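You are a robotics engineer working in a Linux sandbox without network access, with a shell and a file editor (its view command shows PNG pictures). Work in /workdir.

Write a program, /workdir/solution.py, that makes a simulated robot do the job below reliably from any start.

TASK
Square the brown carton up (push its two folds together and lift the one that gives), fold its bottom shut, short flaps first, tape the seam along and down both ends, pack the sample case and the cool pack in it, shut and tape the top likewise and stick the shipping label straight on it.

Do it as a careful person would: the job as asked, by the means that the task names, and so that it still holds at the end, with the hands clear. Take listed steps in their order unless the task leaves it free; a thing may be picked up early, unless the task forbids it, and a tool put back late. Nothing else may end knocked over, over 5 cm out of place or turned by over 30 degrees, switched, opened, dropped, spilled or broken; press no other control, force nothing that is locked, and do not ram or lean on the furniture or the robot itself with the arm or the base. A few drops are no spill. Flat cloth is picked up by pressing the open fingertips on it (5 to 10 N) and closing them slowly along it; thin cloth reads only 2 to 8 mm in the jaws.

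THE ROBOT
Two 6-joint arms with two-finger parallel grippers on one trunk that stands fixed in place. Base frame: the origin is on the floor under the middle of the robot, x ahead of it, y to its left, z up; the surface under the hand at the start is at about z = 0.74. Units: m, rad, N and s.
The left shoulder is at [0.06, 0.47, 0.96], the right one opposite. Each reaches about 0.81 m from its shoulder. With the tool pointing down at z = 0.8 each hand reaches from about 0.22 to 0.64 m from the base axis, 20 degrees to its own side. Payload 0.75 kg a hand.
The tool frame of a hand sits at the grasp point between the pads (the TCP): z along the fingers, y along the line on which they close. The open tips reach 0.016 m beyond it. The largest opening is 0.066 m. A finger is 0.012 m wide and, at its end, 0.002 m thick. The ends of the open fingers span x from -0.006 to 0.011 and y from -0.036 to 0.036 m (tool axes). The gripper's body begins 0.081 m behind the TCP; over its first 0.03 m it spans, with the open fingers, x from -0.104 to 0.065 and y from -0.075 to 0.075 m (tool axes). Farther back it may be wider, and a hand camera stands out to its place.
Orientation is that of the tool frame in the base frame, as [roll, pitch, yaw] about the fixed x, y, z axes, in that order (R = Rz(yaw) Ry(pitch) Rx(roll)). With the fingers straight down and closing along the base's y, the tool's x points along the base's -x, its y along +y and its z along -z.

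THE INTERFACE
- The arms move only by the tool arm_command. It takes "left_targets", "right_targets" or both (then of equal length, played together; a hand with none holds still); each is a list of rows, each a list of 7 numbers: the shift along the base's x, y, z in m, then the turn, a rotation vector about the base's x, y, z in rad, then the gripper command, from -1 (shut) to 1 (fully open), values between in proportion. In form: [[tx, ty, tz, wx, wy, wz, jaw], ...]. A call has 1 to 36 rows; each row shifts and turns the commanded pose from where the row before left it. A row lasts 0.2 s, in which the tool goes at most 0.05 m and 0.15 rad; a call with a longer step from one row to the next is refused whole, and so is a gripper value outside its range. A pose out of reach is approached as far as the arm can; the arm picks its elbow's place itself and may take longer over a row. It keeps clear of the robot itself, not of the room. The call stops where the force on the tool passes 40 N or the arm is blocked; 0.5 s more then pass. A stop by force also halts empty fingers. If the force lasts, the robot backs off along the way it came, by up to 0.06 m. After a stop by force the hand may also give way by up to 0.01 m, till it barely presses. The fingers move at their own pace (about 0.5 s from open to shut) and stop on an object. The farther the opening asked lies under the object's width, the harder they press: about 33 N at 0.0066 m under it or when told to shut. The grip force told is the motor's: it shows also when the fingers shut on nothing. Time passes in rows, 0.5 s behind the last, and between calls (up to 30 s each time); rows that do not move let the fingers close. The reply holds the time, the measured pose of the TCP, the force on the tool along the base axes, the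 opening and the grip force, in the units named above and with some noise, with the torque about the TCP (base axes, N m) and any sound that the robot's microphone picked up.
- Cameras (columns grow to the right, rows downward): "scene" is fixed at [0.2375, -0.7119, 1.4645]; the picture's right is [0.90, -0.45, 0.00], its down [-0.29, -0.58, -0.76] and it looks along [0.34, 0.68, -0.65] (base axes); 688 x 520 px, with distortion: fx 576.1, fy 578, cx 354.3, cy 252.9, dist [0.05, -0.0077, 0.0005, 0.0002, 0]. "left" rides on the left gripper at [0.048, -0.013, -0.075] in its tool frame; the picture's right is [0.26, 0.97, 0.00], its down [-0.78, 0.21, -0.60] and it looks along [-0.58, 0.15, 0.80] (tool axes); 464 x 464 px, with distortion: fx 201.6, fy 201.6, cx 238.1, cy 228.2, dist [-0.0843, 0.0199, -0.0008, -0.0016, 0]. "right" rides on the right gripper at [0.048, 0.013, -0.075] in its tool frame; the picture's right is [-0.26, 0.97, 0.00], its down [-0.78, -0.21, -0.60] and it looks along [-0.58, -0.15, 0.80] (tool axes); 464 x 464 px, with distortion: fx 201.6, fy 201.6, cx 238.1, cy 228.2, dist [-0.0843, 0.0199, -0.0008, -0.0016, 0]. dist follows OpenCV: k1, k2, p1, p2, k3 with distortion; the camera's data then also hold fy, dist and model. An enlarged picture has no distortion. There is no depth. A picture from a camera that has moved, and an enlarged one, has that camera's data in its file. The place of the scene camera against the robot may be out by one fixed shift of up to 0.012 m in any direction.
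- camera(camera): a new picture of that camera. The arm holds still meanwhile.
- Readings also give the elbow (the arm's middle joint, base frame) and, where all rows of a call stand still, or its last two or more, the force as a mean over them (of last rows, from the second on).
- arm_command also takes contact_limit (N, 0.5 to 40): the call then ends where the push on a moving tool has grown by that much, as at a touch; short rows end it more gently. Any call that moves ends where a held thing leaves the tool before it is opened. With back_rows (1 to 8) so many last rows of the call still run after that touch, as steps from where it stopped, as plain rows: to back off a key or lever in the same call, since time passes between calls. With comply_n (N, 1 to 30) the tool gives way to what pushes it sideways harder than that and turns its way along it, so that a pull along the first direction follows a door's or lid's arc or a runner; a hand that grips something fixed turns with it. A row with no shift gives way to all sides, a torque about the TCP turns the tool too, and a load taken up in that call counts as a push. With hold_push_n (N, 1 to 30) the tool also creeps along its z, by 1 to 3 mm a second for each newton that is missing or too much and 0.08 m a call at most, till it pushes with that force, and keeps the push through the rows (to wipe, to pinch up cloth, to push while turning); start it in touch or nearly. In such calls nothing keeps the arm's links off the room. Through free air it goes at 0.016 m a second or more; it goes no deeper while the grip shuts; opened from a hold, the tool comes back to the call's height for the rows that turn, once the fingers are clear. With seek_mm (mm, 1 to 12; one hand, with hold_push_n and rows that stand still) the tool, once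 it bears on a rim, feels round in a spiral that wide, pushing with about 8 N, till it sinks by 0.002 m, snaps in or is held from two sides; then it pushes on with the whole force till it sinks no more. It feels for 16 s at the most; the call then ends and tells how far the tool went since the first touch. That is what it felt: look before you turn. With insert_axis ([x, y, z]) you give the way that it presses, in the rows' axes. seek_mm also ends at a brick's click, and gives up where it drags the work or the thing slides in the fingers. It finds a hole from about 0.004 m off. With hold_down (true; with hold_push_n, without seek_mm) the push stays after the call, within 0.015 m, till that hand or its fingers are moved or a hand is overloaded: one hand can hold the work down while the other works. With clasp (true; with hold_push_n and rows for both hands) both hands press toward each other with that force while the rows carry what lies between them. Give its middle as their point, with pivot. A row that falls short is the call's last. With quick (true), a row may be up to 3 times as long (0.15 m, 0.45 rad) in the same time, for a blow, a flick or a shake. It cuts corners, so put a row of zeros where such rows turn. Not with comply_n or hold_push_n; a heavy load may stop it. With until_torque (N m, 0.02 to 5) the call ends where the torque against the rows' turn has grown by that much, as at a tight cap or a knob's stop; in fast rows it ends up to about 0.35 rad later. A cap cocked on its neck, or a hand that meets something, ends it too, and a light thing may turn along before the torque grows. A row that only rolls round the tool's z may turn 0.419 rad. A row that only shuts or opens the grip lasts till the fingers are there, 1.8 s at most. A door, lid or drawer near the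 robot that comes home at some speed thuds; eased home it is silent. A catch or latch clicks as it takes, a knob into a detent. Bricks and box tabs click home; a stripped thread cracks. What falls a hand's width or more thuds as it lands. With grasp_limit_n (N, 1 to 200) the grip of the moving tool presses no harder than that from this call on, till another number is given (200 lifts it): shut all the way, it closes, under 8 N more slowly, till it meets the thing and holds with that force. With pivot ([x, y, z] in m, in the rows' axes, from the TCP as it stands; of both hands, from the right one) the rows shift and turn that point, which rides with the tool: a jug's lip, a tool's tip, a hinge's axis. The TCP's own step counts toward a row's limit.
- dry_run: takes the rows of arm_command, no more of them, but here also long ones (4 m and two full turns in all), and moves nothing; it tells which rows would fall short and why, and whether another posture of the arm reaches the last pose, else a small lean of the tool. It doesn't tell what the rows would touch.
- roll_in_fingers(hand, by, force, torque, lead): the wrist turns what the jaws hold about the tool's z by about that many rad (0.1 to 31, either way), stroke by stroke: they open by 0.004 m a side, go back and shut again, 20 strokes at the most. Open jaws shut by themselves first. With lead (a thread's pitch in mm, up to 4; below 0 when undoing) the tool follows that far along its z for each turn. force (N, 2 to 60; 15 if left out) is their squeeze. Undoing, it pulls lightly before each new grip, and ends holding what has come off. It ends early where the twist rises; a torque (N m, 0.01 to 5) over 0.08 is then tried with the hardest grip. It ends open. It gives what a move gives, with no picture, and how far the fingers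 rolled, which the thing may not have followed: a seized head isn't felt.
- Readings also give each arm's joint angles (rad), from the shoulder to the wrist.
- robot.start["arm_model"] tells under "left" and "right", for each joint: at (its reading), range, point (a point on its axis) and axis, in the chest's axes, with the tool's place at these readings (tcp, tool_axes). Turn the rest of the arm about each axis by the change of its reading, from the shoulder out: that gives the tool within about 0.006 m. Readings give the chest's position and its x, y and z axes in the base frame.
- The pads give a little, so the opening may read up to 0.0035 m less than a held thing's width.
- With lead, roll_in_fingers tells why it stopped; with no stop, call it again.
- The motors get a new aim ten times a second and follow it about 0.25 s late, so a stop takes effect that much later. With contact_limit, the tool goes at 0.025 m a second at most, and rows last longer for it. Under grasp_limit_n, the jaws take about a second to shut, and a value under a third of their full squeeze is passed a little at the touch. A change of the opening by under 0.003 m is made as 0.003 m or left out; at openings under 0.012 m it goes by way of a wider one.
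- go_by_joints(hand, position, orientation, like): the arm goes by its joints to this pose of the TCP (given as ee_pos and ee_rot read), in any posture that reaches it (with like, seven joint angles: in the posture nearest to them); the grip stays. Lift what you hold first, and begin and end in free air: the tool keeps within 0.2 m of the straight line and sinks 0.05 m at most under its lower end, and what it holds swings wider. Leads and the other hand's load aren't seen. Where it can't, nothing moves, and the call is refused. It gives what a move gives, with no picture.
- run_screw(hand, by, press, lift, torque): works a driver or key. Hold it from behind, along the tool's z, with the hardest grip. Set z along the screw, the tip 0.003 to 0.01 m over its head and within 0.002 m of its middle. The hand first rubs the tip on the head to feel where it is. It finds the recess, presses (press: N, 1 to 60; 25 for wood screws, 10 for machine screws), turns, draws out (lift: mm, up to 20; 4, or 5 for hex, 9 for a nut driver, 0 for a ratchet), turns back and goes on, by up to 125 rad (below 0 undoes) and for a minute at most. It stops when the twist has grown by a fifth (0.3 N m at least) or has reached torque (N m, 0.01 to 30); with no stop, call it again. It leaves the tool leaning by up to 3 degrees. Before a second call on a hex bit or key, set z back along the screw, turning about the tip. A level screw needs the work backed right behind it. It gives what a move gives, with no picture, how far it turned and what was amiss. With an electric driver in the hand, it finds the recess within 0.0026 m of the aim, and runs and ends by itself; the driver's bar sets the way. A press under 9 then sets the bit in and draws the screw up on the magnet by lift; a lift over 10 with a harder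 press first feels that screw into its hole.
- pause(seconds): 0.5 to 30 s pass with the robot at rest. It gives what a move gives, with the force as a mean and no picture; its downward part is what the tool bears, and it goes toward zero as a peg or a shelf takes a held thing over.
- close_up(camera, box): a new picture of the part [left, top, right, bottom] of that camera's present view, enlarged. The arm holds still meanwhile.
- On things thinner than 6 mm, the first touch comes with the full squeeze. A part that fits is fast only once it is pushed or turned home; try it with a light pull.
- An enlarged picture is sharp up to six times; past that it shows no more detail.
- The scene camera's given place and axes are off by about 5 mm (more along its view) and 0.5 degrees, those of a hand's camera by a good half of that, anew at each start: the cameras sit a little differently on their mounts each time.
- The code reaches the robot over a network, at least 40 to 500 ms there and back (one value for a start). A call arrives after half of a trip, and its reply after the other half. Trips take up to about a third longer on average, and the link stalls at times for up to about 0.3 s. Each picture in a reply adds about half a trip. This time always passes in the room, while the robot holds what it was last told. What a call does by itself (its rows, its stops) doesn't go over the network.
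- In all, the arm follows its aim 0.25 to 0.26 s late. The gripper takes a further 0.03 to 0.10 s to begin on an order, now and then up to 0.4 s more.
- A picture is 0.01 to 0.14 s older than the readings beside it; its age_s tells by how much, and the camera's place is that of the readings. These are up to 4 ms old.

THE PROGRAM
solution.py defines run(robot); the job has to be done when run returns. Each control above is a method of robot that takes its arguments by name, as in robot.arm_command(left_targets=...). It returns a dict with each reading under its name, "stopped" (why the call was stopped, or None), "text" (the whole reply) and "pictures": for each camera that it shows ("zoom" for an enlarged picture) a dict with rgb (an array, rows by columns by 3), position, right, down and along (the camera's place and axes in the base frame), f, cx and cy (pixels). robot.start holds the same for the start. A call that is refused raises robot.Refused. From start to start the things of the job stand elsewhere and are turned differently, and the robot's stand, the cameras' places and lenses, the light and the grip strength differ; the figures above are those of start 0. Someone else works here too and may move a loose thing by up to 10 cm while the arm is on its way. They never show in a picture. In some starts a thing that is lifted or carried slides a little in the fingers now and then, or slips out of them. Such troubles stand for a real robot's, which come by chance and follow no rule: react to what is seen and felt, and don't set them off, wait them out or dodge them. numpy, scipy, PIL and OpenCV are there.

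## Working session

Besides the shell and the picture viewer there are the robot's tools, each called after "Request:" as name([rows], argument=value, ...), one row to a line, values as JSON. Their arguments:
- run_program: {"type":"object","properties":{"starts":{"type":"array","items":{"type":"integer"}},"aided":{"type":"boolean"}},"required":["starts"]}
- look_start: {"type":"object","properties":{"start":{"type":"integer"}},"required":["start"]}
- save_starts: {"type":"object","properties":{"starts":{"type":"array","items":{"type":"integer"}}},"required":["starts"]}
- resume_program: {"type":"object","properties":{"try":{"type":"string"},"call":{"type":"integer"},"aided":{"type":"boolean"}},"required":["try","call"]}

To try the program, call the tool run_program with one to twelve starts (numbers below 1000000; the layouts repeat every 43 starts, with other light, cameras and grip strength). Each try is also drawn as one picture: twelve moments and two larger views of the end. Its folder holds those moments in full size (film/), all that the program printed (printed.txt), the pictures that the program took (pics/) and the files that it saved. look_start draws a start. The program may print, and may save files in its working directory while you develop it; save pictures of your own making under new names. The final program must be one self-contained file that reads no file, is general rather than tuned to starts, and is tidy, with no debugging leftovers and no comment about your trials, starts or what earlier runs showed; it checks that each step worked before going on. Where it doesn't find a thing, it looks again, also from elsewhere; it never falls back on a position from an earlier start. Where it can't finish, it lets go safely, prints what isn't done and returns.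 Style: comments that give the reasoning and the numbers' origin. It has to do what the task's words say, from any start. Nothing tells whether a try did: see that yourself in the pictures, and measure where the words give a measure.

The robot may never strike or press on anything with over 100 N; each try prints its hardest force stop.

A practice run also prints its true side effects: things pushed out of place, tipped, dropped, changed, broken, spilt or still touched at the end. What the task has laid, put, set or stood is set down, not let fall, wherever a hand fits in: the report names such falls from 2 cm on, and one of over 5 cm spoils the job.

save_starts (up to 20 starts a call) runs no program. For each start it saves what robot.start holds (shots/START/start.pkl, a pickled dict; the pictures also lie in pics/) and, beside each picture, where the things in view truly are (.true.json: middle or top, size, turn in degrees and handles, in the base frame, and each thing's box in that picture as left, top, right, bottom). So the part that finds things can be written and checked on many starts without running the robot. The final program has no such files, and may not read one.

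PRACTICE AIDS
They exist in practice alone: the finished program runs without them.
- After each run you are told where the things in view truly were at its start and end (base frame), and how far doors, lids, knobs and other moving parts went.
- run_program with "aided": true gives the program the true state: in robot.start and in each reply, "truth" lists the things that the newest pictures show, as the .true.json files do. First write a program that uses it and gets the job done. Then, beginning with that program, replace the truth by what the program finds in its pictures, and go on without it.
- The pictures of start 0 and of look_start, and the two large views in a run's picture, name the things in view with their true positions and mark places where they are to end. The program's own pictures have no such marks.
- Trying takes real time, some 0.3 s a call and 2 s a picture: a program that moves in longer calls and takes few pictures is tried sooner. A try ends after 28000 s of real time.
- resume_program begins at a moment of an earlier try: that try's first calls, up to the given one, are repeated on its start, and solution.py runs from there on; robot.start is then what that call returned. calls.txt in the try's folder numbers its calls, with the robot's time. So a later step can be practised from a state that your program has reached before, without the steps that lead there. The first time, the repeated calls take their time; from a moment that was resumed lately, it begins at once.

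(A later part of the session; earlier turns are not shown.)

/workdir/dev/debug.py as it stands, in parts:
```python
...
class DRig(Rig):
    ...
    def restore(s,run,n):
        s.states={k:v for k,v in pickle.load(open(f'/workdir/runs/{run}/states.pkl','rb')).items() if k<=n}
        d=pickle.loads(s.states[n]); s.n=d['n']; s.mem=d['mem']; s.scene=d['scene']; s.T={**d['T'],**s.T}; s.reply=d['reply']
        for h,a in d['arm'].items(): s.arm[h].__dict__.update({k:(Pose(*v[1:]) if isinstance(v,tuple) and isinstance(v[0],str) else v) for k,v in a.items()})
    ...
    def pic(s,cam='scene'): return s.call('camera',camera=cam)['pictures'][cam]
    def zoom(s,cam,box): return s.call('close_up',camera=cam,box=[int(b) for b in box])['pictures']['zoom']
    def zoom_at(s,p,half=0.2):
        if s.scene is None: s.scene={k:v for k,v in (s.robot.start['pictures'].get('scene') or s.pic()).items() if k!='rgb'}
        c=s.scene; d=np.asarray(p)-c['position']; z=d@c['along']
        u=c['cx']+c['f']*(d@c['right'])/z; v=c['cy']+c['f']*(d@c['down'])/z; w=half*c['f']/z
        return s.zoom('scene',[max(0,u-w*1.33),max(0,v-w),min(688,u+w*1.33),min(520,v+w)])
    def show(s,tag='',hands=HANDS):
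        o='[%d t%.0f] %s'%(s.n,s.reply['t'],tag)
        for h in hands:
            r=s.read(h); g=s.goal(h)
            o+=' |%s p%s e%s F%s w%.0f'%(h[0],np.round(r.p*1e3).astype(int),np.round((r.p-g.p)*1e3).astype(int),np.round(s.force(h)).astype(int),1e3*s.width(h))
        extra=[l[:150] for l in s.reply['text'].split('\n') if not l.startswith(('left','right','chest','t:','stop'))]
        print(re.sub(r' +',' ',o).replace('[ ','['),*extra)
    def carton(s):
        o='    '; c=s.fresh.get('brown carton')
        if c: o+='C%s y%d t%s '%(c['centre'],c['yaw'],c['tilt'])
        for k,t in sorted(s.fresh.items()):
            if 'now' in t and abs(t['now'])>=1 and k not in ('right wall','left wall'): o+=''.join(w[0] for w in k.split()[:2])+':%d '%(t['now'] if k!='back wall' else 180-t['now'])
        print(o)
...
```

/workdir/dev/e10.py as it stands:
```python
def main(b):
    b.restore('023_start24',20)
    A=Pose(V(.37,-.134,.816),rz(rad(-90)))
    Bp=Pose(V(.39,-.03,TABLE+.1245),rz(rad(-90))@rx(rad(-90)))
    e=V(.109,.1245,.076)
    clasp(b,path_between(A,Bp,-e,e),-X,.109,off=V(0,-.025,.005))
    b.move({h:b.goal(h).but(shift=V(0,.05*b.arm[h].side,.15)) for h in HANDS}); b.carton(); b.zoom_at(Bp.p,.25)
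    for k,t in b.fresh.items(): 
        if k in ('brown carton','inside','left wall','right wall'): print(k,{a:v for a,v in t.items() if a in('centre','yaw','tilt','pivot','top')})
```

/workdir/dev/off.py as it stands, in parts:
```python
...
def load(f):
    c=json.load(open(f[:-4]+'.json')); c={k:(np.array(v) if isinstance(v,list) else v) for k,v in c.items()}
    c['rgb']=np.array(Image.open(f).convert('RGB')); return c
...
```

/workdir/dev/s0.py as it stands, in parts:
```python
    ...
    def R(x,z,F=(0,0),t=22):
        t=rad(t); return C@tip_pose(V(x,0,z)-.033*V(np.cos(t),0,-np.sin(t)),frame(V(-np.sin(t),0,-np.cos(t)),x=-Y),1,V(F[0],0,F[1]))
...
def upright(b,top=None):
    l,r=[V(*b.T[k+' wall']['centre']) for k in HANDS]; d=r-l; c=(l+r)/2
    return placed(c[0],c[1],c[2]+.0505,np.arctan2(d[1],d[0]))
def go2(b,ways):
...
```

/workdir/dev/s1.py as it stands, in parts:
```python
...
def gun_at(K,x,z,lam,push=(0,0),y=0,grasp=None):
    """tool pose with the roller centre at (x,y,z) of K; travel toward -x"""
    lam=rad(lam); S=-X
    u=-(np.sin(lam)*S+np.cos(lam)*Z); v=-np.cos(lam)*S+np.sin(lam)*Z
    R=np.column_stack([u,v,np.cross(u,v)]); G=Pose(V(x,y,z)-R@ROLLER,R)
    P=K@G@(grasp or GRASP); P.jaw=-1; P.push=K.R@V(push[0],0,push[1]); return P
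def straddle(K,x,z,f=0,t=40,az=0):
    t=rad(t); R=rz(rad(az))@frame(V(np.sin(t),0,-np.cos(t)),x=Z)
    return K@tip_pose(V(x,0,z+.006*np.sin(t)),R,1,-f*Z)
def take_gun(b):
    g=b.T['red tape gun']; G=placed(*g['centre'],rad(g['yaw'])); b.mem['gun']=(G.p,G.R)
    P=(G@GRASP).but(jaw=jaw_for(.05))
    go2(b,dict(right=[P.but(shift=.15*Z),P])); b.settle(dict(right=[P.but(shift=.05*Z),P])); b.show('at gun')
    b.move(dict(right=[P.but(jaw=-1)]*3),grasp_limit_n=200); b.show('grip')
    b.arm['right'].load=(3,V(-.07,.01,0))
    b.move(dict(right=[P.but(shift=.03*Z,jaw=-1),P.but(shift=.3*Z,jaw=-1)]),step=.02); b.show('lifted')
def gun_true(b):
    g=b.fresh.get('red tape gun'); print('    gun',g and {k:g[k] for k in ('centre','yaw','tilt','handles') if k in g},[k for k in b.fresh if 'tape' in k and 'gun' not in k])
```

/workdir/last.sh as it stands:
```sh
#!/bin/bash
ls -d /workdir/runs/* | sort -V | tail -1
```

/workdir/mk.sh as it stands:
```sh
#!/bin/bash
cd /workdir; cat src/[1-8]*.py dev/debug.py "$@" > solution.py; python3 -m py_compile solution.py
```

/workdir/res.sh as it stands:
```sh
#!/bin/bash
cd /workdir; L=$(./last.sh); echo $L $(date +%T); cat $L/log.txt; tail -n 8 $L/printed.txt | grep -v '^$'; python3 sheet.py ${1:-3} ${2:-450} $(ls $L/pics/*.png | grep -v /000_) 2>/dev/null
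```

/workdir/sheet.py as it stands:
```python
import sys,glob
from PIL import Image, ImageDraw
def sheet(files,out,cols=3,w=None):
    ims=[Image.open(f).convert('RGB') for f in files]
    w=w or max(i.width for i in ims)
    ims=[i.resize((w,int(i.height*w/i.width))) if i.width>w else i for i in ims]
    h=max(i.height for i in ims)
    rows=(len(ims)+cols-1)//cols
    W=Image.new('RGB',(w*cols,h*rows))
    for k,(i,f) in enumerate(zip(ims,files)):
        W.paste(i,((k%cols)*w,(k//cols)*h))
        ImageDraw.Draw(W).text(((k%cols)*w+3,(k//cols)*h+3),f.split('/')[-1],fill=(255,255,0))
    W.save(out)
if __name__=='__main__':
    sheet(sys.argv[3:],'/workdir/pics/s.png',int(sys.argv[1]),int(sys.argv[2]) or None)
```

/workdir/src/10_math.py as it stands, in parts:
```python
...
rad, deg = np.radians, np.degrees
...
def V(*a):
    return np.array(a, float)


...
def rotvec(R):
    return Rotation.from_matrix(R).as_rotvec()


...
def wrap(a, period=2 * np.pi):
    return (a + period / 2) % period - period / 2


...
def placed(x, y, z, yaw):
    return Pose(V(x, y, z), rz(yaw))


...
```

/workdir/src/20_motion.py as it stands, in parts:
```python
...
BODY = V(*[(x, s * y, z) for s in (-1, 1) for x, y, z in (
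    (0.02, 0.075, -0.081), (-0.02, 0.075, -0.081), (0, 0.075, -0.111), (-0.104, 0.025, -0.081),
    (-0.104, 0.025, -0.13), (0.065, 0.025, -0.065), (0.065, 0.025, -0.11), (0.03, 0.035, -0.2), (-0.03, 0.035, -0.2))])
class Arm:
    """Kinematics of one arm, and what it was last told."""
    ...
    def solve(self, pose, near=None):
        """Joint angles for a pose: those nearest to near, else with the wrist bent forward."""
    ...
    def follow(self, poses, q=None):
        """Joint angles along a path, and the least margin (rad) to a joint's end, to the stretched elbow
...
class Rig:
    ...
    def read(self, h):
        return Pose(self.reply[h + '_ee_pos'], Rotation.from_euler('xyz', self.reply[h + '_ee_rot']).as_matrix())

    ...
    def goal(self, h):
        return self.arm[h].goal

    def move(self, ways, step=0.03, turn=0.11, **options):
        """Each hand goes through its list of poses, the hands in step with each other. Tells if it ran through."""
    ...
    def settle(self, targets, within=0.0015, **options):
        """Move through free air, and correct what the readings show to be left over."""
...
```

View /workdir/pics/s.png

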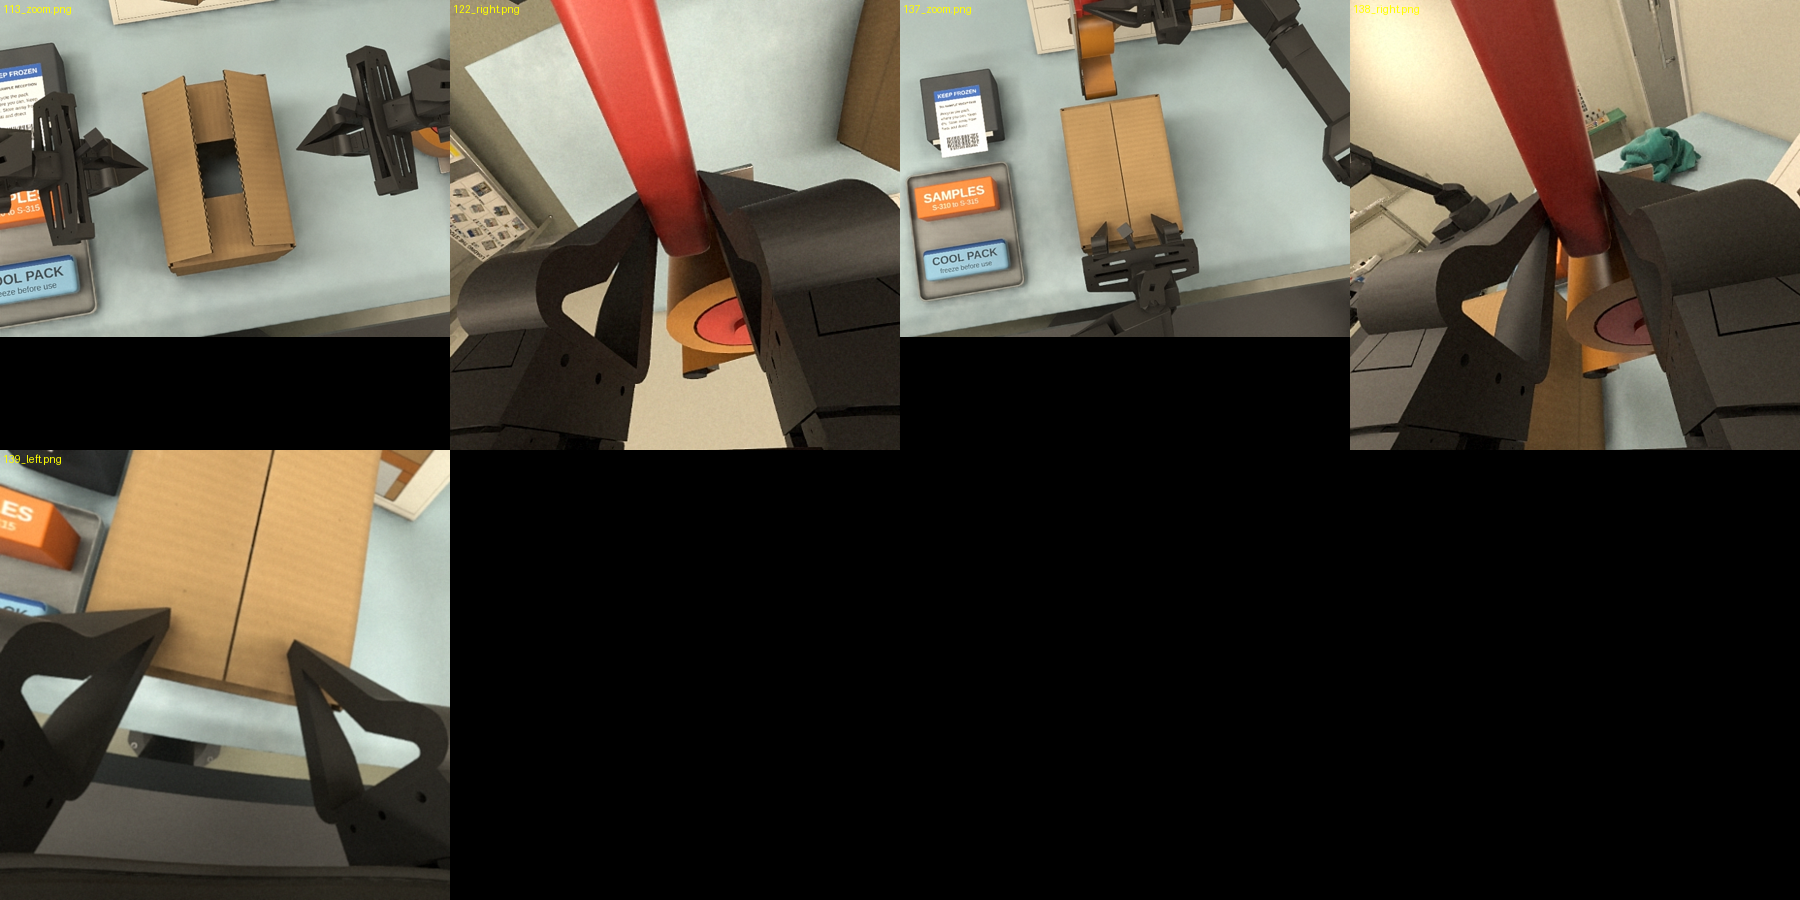

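```bash
cd /workdir
cat > dev/t3.py <<'EOF'
exec(open('/workdir/src/10_math.py').read()); exec(open('/workdir/src/20_motion.py').read()); exec(open('/workdir/dev/s0.py').read()); exec(open('/workdir/dev/s1.py').read())
import json,glob
S=1000; img=np.zeros((900,1500,3),np.uint8)
def px(p): return np.int32([[ (0.75-q[1])*S,(0.95-q[0])*S] for q in p])
cols={'cold goods tray':(255,100,0),'label feeder':(0,200,200),'red tape gun':(0,0,255),'carton leaflet':(255,255,255),'shipping label':(0,120,120)}
names=set()
for s in range(43):
    T={}
    for f in glob.glob(f'/workdir/shots/{s}/pics/*.true.json'):
        for t in json.load(open(f))['things']: T[t['name']]=t
    names|=set(T)
    for n,c in cols.items():
        if n in T:
            t=T[n]; P=placed(*t['centre'],rad(t['yaw'])); a,b_=np.array(t['size'][:2])/2
            cv2.polylines(img,[px(P@V((a,b_,0),(a,-b_,0),(-a,-b_,0),(-a,b_,0)))],True,c,1)
    t=T.get('brown carton')
    if t:
        P=placed(*t['centre'],rad(t['yaw'])); cv2.circle(img,tuple(px([P@V(.108,0,0)])[0]),3,(0,255,0),-1)
for x in np.arange(.1,.95,.1): cv2.putText(img,'%.1f'%x,(0,int((.95-x)*S)),0,.5,(255,255,255)); cv2.line(img,(0,int((.95-x)*S)),(1500,int((.95-x)*S)),(50,50,50))
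for y in np.arange(-.7,.71,.1): cv2.putText(img,'%.1f'%y,(int((.75-y)*S),890),0,.5,(255,255,255)); cv2.line(img,(int((.75-y)*S),0),(int((.75-y)*S),900),(50,50,50))
cv2.imwrite('/workdir/pics/map.png',img); print([n for n in names if 'brown' not in n])
R_,L=Arm('right'),Arm('left')
def best(arm,path):
    o=[]
    for flip in (0,1):
        q0=arm.solve(path[0])
        if flip: q0=wrap(q0*V(1,1,1,1,-1,1)+V(0,0,0,np.pi,0,np.pi))
        o.append(arm.follow(path,q0)[1])
    return max(o)
for yaw in (30,15,0,-15,-30,-45,-60):
  for cx in (.36,.40,.44):
    s=''
    for cy in (-.05,-.1,-.15,-.2):
        m=[];cl=[];ml=[]
        for h in (.917,.848):
            K=placed(cx,cy,h,rad(yaw))
            path=[gun_at(K,*a) for a in ((.14,.05,0),(.14,-.045,0),(.121,-.045,0),(.121,.012,0),(.05,.012,0),(-.03,.012,0),(-.08,.012,25),(-.121,.012,50),(-.121,-.06,55),(-.121,-.06,25))]
            m.append(best(R_,path)); pts=np.vstack([p@BODY for p in path]); cl.append(np.maximum(pts[:,0]-.17,pts[:,2]-.85).min())
            ml.append(best(L,[straddle(K,-.08,.08),straddle(K,-.08,0)]))
        s+=' | %5.2f %5.3f %5.2f'%(min(m),min(cl),min(ml))
    print(yaw,cx,s)
EOF
python3 dev/t3.py
```

```text
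['teal scrub top', 'red tape gun', 'shipping label', 'carton leaflet', 'cold goods tray', 'cool pack', 'label feeder', 'sample case']
30 0.36  | -0.25 -0.002 -0.25 | -0.25 -0.002 -0.25 | -0.25 -0.002 -0.25 | -0.25 -0.002 -0.25
30 0.4  | -0.25 0.021 -0.25 | -0.25 0.021 -0.25 | -0.25 0.021 -0.25 | -0.25 0.021 -0.25
30 0.44  | -0.25 0.041 -0.25 | -0.25 0.041 -0.25 | -0.25 0.041 -0.25 | -0.25 0.041 -0.25
15 0.36  | -0.25 -0.002 -0.25 |  0.11 -0.002 -0.25 |  0.19 -0.002 -0.25 |  0.14 -0.002 -0.25
15 0.4  | -0.25 -0.002 -0.25 | -0.25 -0.002 -0.25 | -0.25 -0.002 -0.25 | -0.07 -0.002 -0.25
15 0.44  | -0.25 0.014 -0.25 | -0.25 0.014 -0.25 | -0.25 0.014 -0.25 | -0.25 0.014 -0.25
0 0.36  |  0.13 -0.002  0.46 |  0.18 -0.002 -0.25 |  0.20 -0.002 -0.25 |  0.06 -0.002 -0.25
0 0.4  |  0.20 -0.002  0.41 |  0.35 -0.002 -0.25 |  0.27 -0.002 -0.25 |  0.15 -0.002 -0.25
0 0.44  | -0.25 -0.002  0.31 | -0.25 -0.002 -0.25 |  0.08 -0.002 -0.25 |  0.21 -0.002 -0.25
-15 0.36  | -0.41 -0.009  0.63 | -0.39 -0.009  0.47 | -0.36 -0.009 -0.25 | -0.34 -0.009 -0.25
-15 0.4  | -0.22 -0.002  0.60 | -0.18 -0.002  0.44 | -0.13 -0.002 -0.25 | -0.05 -0.002 -0.25
-15 0.44  | -0.07 -0.002  0.56 | -0.01 -0.002  0.35 |  0.06 -0.002 -0.25 |  0.18 -0.002 -0.25
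-30 0.36  | -0.91 -0.009  0.44 | -0.88 -0.009  0.53 | -0.86 -0.009  0.47 | -0.86 -0.009 -0.25
-30 0.4  | -0.78 -0.002  0.40 | -0.73 -0.002  0.50 | -0.68 -0.002  0.43 | -0.64 -0.002 -0.25
-30 0.44  | -0.64 -0.002  0.37 | -0.56 -0.002  0.48 | -0.49 -0.002  0.30 | -0.40 -0.002 -0.25
-45 0.36  | -1.26 -0.009  0.17 | -1.20 -0.009  0.26 | -1.16 -0.009  0.36 | -1.14 -0.009  0.40
-45 0.4  | -1.19 -0.002  0.14 | -1.12 -0.002  0.24 | -1.06 -0.002  0.35 | -1.02 -0.002  0.27
-45 0.44  | -1.12 0.009  0.13 | -1.03 0.009  0.23 | -0.95 0.009  0.34 | -0.88 0.009  0.05
-60 0.36  |  0.08 -0.009 -0.09 | -1.43 -0.009  0.00 | -1.38 -0.009  0.07 | -1.34 -0.009  0.10
-60 0.4  | -0.01 0.009  0.03 | -1.39 0.009 -0.06 | -1.32 0.009 -0.05 | -1.27 0.009  0.01
-60 0.44  | -0.09 0.025  0.10 | -1.36 0.025  0.05 | -1.27 0.025 -0.04 | -1.20 0.025 -0.08
```

View /workdir/pics/map.png

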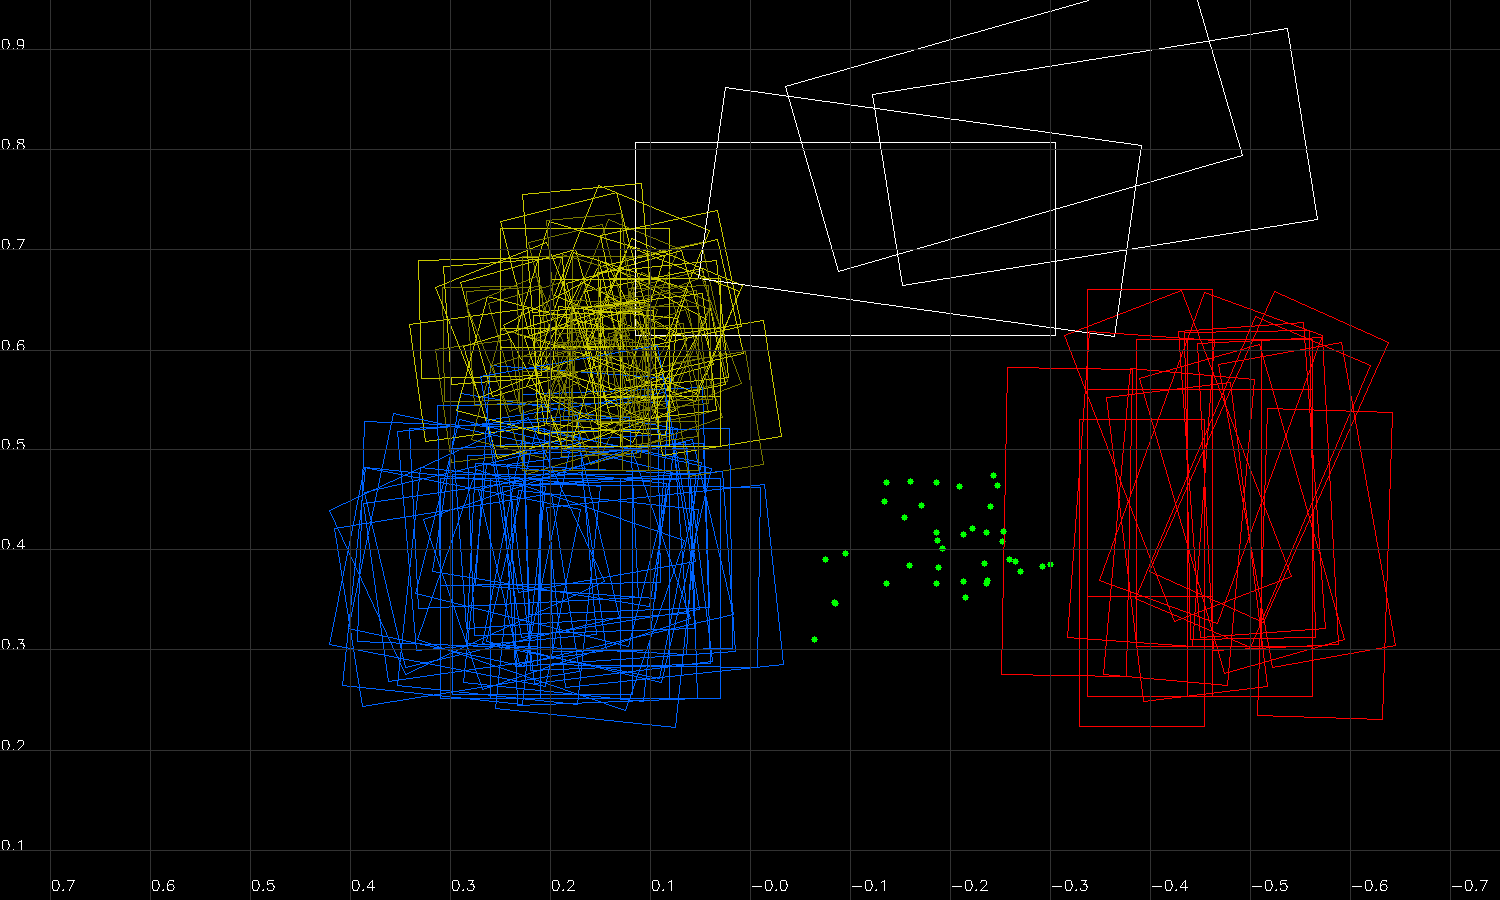

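```bash
cd /workdir
cat > dev/e14.py <<'EOF'
def main(b):
    b.restore('037_start24',89)
    K=upright(b); print(K.p,deg(K.yaw))
    path=[gun_at(K,*a) for a in ((.14,.06,0),(.14,-.045,0),(.121,-.045,0),(.121,.014,0),(.05,.014,0),(-.05,.014,25),(-.121,.014,45),(-.121,-.055,47),(-.121,-.055,25))]
    go2(b,dict(left=[straddle(K,-.08,.1),straddle(K,-.08,0)]))
    b.settle(dict(left=straddle(K,-.08,.045)))
    b.move(dict(left=[straddle(K,-.08,z,f) for z,f in ((.025,3),(.012,6),(.003,8),(.002,12))]),step=.005); b.show('press'); b.carton()
    go2(b,dict(right=path)); b.show('gun ready'); gun_true(b)
    b.settle(dict(right=path[1])); b.show('beside'); gun_true(b)
    b.pic('right')
    for x in (.13,.125,.121,.117,.113):
        b.move(dict(right=gun_at(K,x,-.045,0)),step=.004); b.show('x%.3f'%x,['right']); gun_true(b); b.carton(); print('   ',b.reply['right_wrist_torque'],deg(rotvec(b.read('right').R@b.goal('right').R.T)))
    b.pic('right')
    for z in (-.03,-.015,0,.012):
        b.move(dict(right=gun_at(K,.113,z,0)),step=.005); b.show('z%.3f'%z,['right']); gun_true(b); b.carton(); print('   ',b.reply['right_wrist_torque'],deg(rotvec(b.read('right').R@b.goal('right').R.T)))
    b.pic('right'); b.zoom_at(K@V(.1,0,0),.12)
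EOF
./mk.sh dev/s0.py dev/s1.py dev/e14.py
```

```text
(no output)
```

Request:
resume_program(try="037_start24", call=89, aided=true)

```text
start 24: the program ran to its end; ended at 278 s after 19 calls; force stops 0; side effects: shipper back bottom is still touched; shipper front bottom is still touched; tape gun is still touched; picture: runs/038_start24/film.png
truly, at the start (base frame, m): brown carton middle [0.367, -0.028, 0.742], turned -90.0 degrees; sample case middle [0.414, 0.22, 0.771], turned -90.0 degrees; brown carton inside top [0.322, -0.028, 0.816], turned -90.0 degrees; cool pack middle [0.31, 0.22, 0.761], turned -90.0 degrees; shipping label middle [0.536, 0.19, 0.815], turned -90.0 degrees; brown carton left wall middle [0.367, 0.005, 0.748], turned to 2.0 degrees (shut 90.0, open 0.0); brown carton left bottom flap middle [0.283, 0.005, 0.748], turned to 0.0 degrees (shut 90.0, open 0.0); brown carton front bottom flap middle [0.279, -0.028, 0.742], turned to 0.0 degrees (shut 90.0, open 0.0); brown carton back wall middle [0.367, -0.173, 0.751], turned to 178.0 degrees (shut 90.0, open 0.0); brown carton left top flap middle [0.451, 0.005, 0.748], turned to 0.0 degrees (shut 90.0, open 0.0); brown carton back bottom flap middle [0.279, -0.173, 0.751], turned to 0.0 degrees (shut 90.0, open 0.0); brown carton front top flap middle [0.455, -0.028, 0.742], turned to 0.0 degrees (shut 90.0, open 0.0); brown carton back top flap middle [0.455, -0.173, 0.751], turned to 0.0 degrees (shut 90.0, open 0.0); cold goods tray middle [0.362, 0.22, 0.748], turned -90.0 degrees; label feeder middle [0.562, 0.19, 0.777], turned -90.0 degrees; red tape gun middle [0.407, -0.4, 0.769], turned 0.0 degrees
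truly, at the end (base frame, m): brown carton middle [0.392, -0.127, 0.864], turned 0.0 degrees; sample case middle [0.414, 0.22, 0.771], turned -90.0 degrees; brown carton inside top [0.392, -0.053, 0.909], turned 0.0 degrees; cool pack middle [0.31, 0.22, 0.761], turned -90.0 degrees; shipping label middle [0.536, 0.19, 0.815], turned -90.0 degrees; brown carton left bottom flap middle [0.323, -0.053, 0.911], turned to 90.0 degrees (shut 90.0, open 0.0); red tape gun middle [0.56, -0.051, 1.06], turned 70.0 degrees; brown carton left wall middle [0.286, -0.052, 0.864], turned to 89.9 degrees (shut 90.0, open 0.0); brown carton back bottom flap middle [0.393, -0.015, 0.914], turned to 90.3 degrees (shut 90.0, open 0.0); brown carton front bottom flap middle [0.392, -0.09, 0.915], turned to 90.0 degrees (shut 90.0, open 0.0); brown carton back wall middle [0.393, 0.021, 0.864], turned to 90.1 degrees (shut 90.0, open 0.0); brown carton left top flap middle [0.286, -0.052, 0.78], turned to -0.0 degrees (shut 90.0, open 0.0); brown carton right bottom flap middle [0.462, -0.053, 0.911], turned to 90.0 degrees (shut 90.0, open 0.0); brown carton right wall middle [0.499, -0.053, 0.864], turned to 89.9 degrees (shut 90.0, open 0.0); brown carton right top flap middle [0.499, -0.053, 0.78], turned to -0.0 degrees (shut 90.0, open 0.0); cold goods tray middle [0.362, 0.22, 0.748], turned -90.0 degrees
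truly, parts that move: brown carton left wall turns from 90 (shut) to 0 (open) degrees: 2 at the start, 2 to 90.2 on the way, 89.9 at the end; brown carton left bottom flap turns from 90 (shut) to 0 (open) degrees: 0 at the start, 0 to 90 on the way, 90 at the end; brown carton front bottom flap turns from 90 (shut) to 0 (open) degrees: 0 at the start, 0 to 90 on the way, 90 at the end; brown carton back wall turns from 90 (shut) to 0 (open) degrees: 178 at the start, 89.8 to 178 on the way, 90.1 at the end; brown carton left top flap turns from 90 (shut) to 0 (open) degrees: 0 at the start, 0 to 0 on the way, -0 at the end; brown carton back bottom flap turns from 90 (shut) to 0 (open) degrees: 0 at the start, 0 to 90.3 on the way, 90.3 at the end; brown carton front top flap turns from 90 (shut) to 0 (open) degrees: 0 at the start, 0 to 0 on the way, 0 at the end; brown carton back top flap turns from 90 (shut) to 0 (open) degrees: 0 at the start, 0 to 0 on the way, 0 at the end
```

```bash
cd /workdir && ./res.sh 3 500
```

```text
/workdir/runs/038_start24 08:12:50
[ 0.3925 -0.0535  0.9145] -0.26899229369648125
left margin 0.34 [ 1.36  0.69  0.79 -0.68  1.51 -1.8 ] [ 1.36  0.71  1.07 -0.72  1.27 -1.6 ]
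[93 t261] press |l p[303 -54 932] e[1 -1 -1] F[1 -6 19] w65 |r p[370 -416 1073] e[5 1 4] F[1 1 -6] w22
    C[0.392, -0.128, 0.864] y0 t90 bb:90 bw:90 fb:89 lb:90 rb:90 
right margin 0.29 [0.4  0.76 0.74 1.54 1.16 1.65] [0.93 0.02 2.36 2.35 0.99 0.08]
[94 t266] gun ready |l p[303 -54 932] e[1 -1 -1] F[0 -4 20] w65 |r p[571 -54 1161] e[0 0 0] F[-11 -6 -7] w22
    gun {'centre': [0.585, -0.048, 1.117], 'yaw': 106.0, 'tilt': 91, 'handles': [[0.568, -0.049, 1.21]]} []
[95 t268] beside |l p[303 -54 931] e[1 -1 -1] F[-1 -3 20] w65 |r p[567 -54 1054] e[1 0 1] F[1 0 0] w22
    gun {'centre': [0.58, -0.048, 1.012], 'yaw': 86.0, 'tilt': 92, 'handles': [[0.563, -0.051, 1.105]]} []
[97 t269] x0.130 |r p[558 -53 1043] e[2 1 -10] F[12 5 -7] w22
    gun {'centre': [0.57, -0.047, 1.0], 'yaw': 125.0, 'tilt': 92, 'handles': [[0.555, -0.05, 1.093]]} []
    C[0.392, -0.127, 0.864] y0 t90 bb:90 bw:90 fb:89 lb:90 rb:90 
    [-0.07, 0.03, 0.1] [-0.3303  1.025  -0.0864]
[98 t270] x0.125 |r p[553 -54 1043] e[2 1 -10] F[11 4 -6] w22
    gun {'centre': [0.566, -0.047, 1.0], 'yaw': 115.0, 'tilt': 92, 'handles': [[0.55, -0.05, 1.094]]} []
    C[0.392, -0.127, 0.864] y0 t90 bb:90 bw:89 fb:89 lb:90 rb:90 
    [-0.07, -0.01, 0.14] [-0.2938  0.7339  0.0281]
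[99 t271] x0.121 |r p[550 -55 1043] e[3 -1 -10] F[12 5 -7] w22
    gun {'centre': [0.563, -0.049, 1.0], 'yaw': 82.0, 'tilt': 92, 'handles': [[0.546, -0.052, 1.094]]} []
    C[0.392, -0.127, 0.864] y0 t90 bb:90 bw:89 fb:89 lb:90 rb:90 
    [-0.02, -0.13, 0.17] [-0.2048 -0.1833 -0.2117]
[100 t272] x0.117 |r p[548 -57 1043] e[5 -3 -10] F[12 4 -6] w22
    gun {'centre': [0.562, -0.051, 1.0], 'yaw': 65.0, 'tilt': 92, 'handles': [[0.543, -0.054, 1.094]]} []
    C[0.392, -0.127, 0.864] y0 t90 bb:90 bw:89 fb:89 lb:90 rb:90 
    [-0.02, -0.29, 0.14] [-0.4475 -0.6516 -1.0138]
[101 t273] x0.113 |r p[546 -58 1043] e[7 -4 -10] F[12 5 -6] w22
    gun {'centre': [0.56, -0.053, 1.001], 'yaw': 50.0, 'tilt': 92, 'handles': [[0.541, -0.055, 1.094]]} []
    C[0.392, -0.127, 0.864] y0 t90 bb:90 bw:89 fb:89 lb:90 rb:90 
    [-0.01, -0.34, 0.12] [-0.4555 -1.2242 -1.3002]
[103 t274] z-0.030 |r p[546 -58 1058] e[7 -4 -10] F[3 1 -9] w22
    gun {'centre': [0.56, -0.052, 1.015], 'yaw': 44.0, 'tilt': 91, 'handles': [[0.54, -0.055, 1.108]]} []
    C[0.392, -0.127, 0.864] y0 t90 bb:90 bw:89 fb:89 lb:90 rb:90 
    [0.11, -0.34, 0.07] [-0.594  -1.2273 -1.1283]
[104 t275] z-0.015 |r p[546 -59 1074] e[7 -5 -9] F[3 1 -8] w22
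    gun {'centre': [0.56, -0.053, 1.031], 'yaw': 49.0, 'tilt': 92, 'handles': [[0.541, -0.055, 1.124]]} []
    C[0.392, -0.127, 0.864] y0 t90 bb:90 bw:89 fb:90 lb:90 rb:90 
    [0.11, -0.22, 0.09] [-0.4267 -1.1125 -1.4148]
[105 t276] z0.000 |r p[546 -58 1089] e[7 -4 -9] F[3 0 -8] w22
    gun {'centre': [0.56, -0.053, 1.046], 'yaw': 50.0, 'tilt': 91, 'handles': [[0.541, -0.055, 1.139]]} []
    C[0.392, -0.127, 0.864] y0 t90 bb:90 bw:89 fb:90 lb:90 rb:90 
    [0.09, -0.2, 0.08] [-0.4087 -0.9964 -1.4148]
[106 t278] z0.012 |r p[546 -58 1102] e[7 -3 -8] F[3 1 -7] w22
    gun {'centre': [0.56, -0.051, 1.06], 'yaw': 67.0, 'tilt': 92, 'handles': [[0.541, -0.054, 1.153]]} []
    C[0.392, -0.127, 0.864] y0 t90 bb:90 bw:89 fb:90 lb:90 rb:90 
    [0.06, -0.05, 0.1] [-0.2721 -0.4243 -1.1857]
```

View /workdir/pics/s.png

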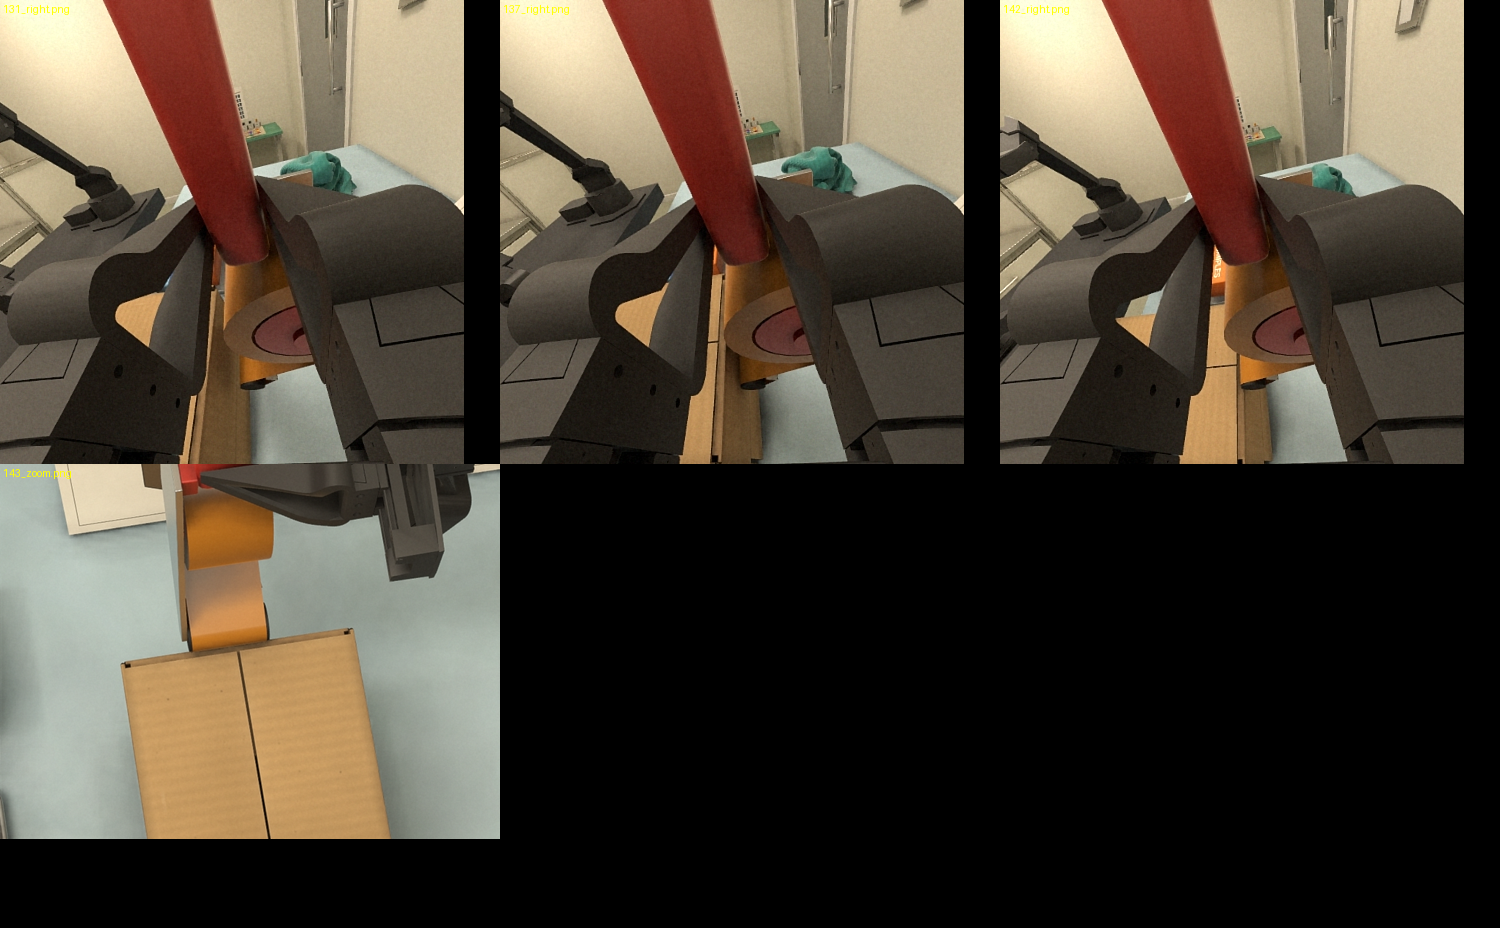

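```bash
cd /workdir && cat >> dev/s1.py <<'EOF'
def gshow(b,tag):
    b.show(tag,['right']); g=b.fresh.get('red tape gun'); s='     Tq%s dR%s'%(b.reply['right_wrist_torque'],np.round(deg(rotvec(b.read('right').R@b.goal('right').R.T)),1))
    if g:
        d=V(*g['handles'][0])-V(*g['centre']); u=-b.read('right').R[:,0]; w=-b.read('right').R[:,2]
        # handle = centre -.094u -.017v
        a=np.arctan2(d[2],d[0])-np.arctan2(.094,-.017); v=V(np.cos(a),0,np.sin(a)); u=V(np.sin(a),0,-np.cos(a))
        s+=' roller%s lam%.0f'%(np.round(1e3*(V(*g['centre'])+.1415*u-.0505*v-upright(b).p)),deg(a))
    print(s,[k for k in b.fresh if 'tape' in k and 'gun' not in k],end=''); b.carton()
def hand_zoom(b,h,p,half=60):
    c=b.pic(h); d=p-c['position']; z=d@c['along']; u=c['cx']+c['f']*(d@c['right'])/z; v=c['cy']+c['f']*(d@c['down'])/z
    return b.zoom(h,np.clip([u-half,v-half,u+half,v+half],0,464))
EOF
cat > dev/e15.py <<'EOF'
def main(b):
    b.restore('038_start24',108)
    K=upright(b); gshow(b,'start')
    b.zoom('right',[190,330,320,460])
    for x,z in ((.113,.022),(.10,.018),(.08,.016),(.06,.016)):
        b.move(dict(right=gun_at(K,x,z,0)),step=.005); gshow(b,'%.3f %.3f'%(x,z))
    b.zoom('right',[190,330,320,460]); b.zoom_at(K@V(.08,0,0),.1)
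    for x,z in ((.03,.016),(0,.016),(-.03,.016)):
        b.move(dict(right=gun_at(K,x,z,0)),step=.005); gshow(b,'%.3f %.3f'%(x,z))
    b.zoom('right',[190,330,320,460]); b.zoom_at(K@V(.03,0,0),.15); b.pic('left')
EOF
./mk.sh dev/s0.py dev/s1.py dev/e15.py; tail -3 runs/038_start24/calls.txt | cut -c1-200
```

```text
106 277.6 s arm_command
107 277.7 s camera
108 277.8 s close_up
```

Request:
resume_program(try="038_start24", call=108, aided=true)

```text
start 24: the program ran to its end; ended at 290 s after 13 calls; force stops 0; side effects: shipper back bottom is still touched; shipper front bottom is still touched; tape gun is still touched; picture: runs/039_start24/film.png
truly, at the start (base frame, m): brown carton middle [0.367, -0.028, 0.742], turned -90.0 degrees; sample case middle [0.414, 0.22, 0.771], turned -90.0 degrees; brown carton inside top [0.322, -0.028, 0.816], turned -90.0 degrees; cool pack middle [0.31, 0.22, 0.761], turned -90.0 degrees; shipping label middle [0.536, 0.19, 0.815], turned -90.0 degrees; brown carton left wall middle [0.367, 0.005, 0.748], turned to 2.0 degrees (shut 90.0, open 0.0); brown carton left bottom flap middle [0.283, 0.005, 0.748], turned to 0.0 degrees (shut 90.0, open 0.0); brown carton front bottom flap middle [0.279, -0.028, 0.742], turned to 0.0 degrees (shut 90.0, open 0.0); brown carton back wall middle [0.367, -0.173, 0.751], turned to 178.0 degrees (shut 90.0, open 0.0); brown carton left top flap middle [0.451, 0.005, 0.748], turned to 0.0 degrees (shut 90.0, open 0.0); brown carton back bottom flap middle [0.279, -0.173, 0.751], turned to 0.0 degrees (shut 90.0, open 0.0); brown carton front top flap middle [0.455, -0.028, 0.742], turned to 0.0 degrees (shut 90.0, open 0.0); brown carton back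 top flap middle [0.455, -0.173, 0.751], turned to 0.0 degrees (shut 90.0, open 0.0); cold goods tray middle [0.362, 0.22, 0.748], turned -90.0 degrees; label feeder middle [0.562, 0.19, 0.777], turned -90.0 degrees; red tape gun middle [0.407, -0.4, 0.769], turned 0.0 degrees
truly, at the end (base frame, m): brown carton middle [0.392, -0.127, 0.864], turned 0.0 degrees; sample case middle [0.414, 0.22, 0.771], turned -90.0 degrees; brown carton inside top [0.392, -0.053, 0.909], turned 0.0 degrees; cool pack middle [0.31, 0.22, 0.761], turned -90.0 degrees; shipping label middle [0.536, 0.19, 0.815], turned -90.0 degrees; brown carton left bottom flap middle [0.323, -0.052, 0.911], turned to 90.0 degrees (shut 90.0, open 0.0); red tape gun middle [0.411, -0.046, 1.07], turned 99.0 degrees; brown carton left wall middle [0.286, -0.052, 0.864], turned to 89.8 degrees (shut 90.0, open 0.0); brown carton back bottom flap middle [0.393, -0.015, 0.914], turned to 90.3 degrees (shut 90.0, open 0.0); brown carton front bottom flap middle [0.392, -0.09, 0.914], turned to 90.3 degrees (shut 90.0, open 0.0); brown carton back wall middle [0.393, 0.022, 0.864], turned to 90.2 degrees (shut 90.0, open 0.0); brown carton left top flap middle [0.286, -0.052, 0.78], turned to -0.0 degrees (shut 90.0, open 0.0); brown carton right bottom flap middle [0.462, -0.053, 0.911], turned to 90.0 degrees (shut 90.0, open 0.0); brown carton right wall middle [0.499, -0.053, 0.864], turned to 89.8 degrees (shut 90.0, open 0.0); cold goods tray middle [0.362, 0.22, 0.748], turned -90.0 degrees; label feeder middle [0.562, 0.19, 0.777], turned -90.0 degrees
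truly, parts that move: brown carton left wall turns from 90 (shut) to 0 (open) degrees: 2 at the start, 2 to 90.2 on the way, 89.8 at the end; brown carton left bottom flap turns from 90 (shut) to 0 (open) degrees: 0 at the start, 0 to 90 on the way, 90 at the end; brown carton front bottom flap turns from 90 (shut) to 0 (open) degrees: 0 at the start, 0 to 90.3 on the way, 90.3 at the end; brown carton back wall turns from 90 (shut) to 0 (open) degrees: 178 at the start, 89.8 to 178 on the way, 90.2 at the end; brown carton left top flap turns from 90 (shut) to 0 (open) degrees: 0 at the start, 0 to 0 on the way, -0 at the end; brown carton back bottom flap turns from 90 (shut) to 0 (open) degrees: 0 at the start, 0 to 90.3 on the way, 90.3 at the end; brown carton front top flap turns from 90 (shut) to 0 (open) degrees: 0 at the start, 0 to 0 on the way, 0 at the end; brown carton back top flap turns from 90 (shut) to 0 (open) degrees: 0 at the start, 0 to 1.2 on the way, 1.2 at the end
```

```bash
cd /workdir && ./res.sh 4 450
```

```text
/workdir/runs/039_start24 08:14:39
[108 t278] start |r p[546 -58 1102] e[7 -3 -8] F[3 1 -7] w22
     Tq[0.06, -0.05, 0.1] dR[-0.3 -0.4 -1.2] roller[120.   2.   3.] lam1 []    C[0.392, -0.127, 0.864] y0 t90 bb:90 bt:1 bw:89 fb:90 lb:90 rb:90 
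[110 t279] 0.113 0.022 |r p[541 -52 1113] e[2 1 -7] F[1 0 -7] w22
     Tq[0.12, 0.04, 0.09] dR[-0.2  0.9 -0.6] roller[110.   6.  14.] lam-0 []    C[0.392, -0.127, 0.864] y0 t90 bb:90 bt:1 bw:89 fb:90 lb:90 rb:90 
[111 t280] 0.100 0.018 |r p[531 -54 1113] e[5 -1 -3] F[10 4 -2] w22
     Tq[-0.07, 0.03, 0.16] dR[-0.   0.3 -0.7] roller[104.   4.  13.] lam1 []    C[0.392, -0.127, 0.864] y0 t90 bb:90 bt:1 bw:89 fb:90 lb:90 rb:90 
[112 t282] 0.080 0.016 |r p[509 -52 1112] e[3 1 -2] F[9 5 -2] w22
     Tq[-0.04, 0.1, 0.16] dR[ 0.3  0.6 -0.5] roller[78.  6. 14.] lam-1 []    C[0.392, -0.127, 0.864] y0 t90 bb:90 bt:1 bw:89 fb:90 lb:90 rb:90 
[113 t283] 0.060 0.016 |r p[488 -52 1112] e[3 1 -2] F[8 4 -3] w22
     Tq[-0.04, 0.1, 0.13] dR[ 0.3  0.7 -0.4] roller[59.  6. 13.] lam0 []    C[0.392, -0.127, 0.864] y0 t90 bb:90 bt:1 bw:89 fb:90 lb:90 rb:90 
[116 t286] 0.030 0.016 |r p[458 -53 1112] e[2 0 -2] F[8 3 -3] w22
     Tq[0.04, 0.07, 0.17] dR[ 0.2  0.5 -0.4] roller[28.  6. 14.] lam0 []    C[0.392, -0.127, 0.864] y0 t90 bb:90 bt:1 bw:89 fb:90 lb:90 rb:90 
[117 t287] 0.000 0.016 |r p[430 -53 1112] e[4 0 -2] F[7 2 -4] w22
     Tq[0.0, 0.1, 0.17] dR[-0.   0.7 -0.7] roller[ 0.  5. 13.] lam0 []    C[0.392, -0.127, 0.864] y0 t90 bb:90 bt:1 bw:89 fb:90 lb:90 rb:90 
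[118 t289] -0.030 0.016 |r p[398 -52 1111] e[2 1 -3] F[6 2 -4] w22
     Tq[-0.02, 0.07, 0.18] dR[ 0.   0.6 -0.6] roller[-33.   6.  14.] lam-0 []    C[0.392, -0.127, 0.864] y0 t90 bb:90 bt:1 bw:89 fb:90 lb:90 rb:90 
```

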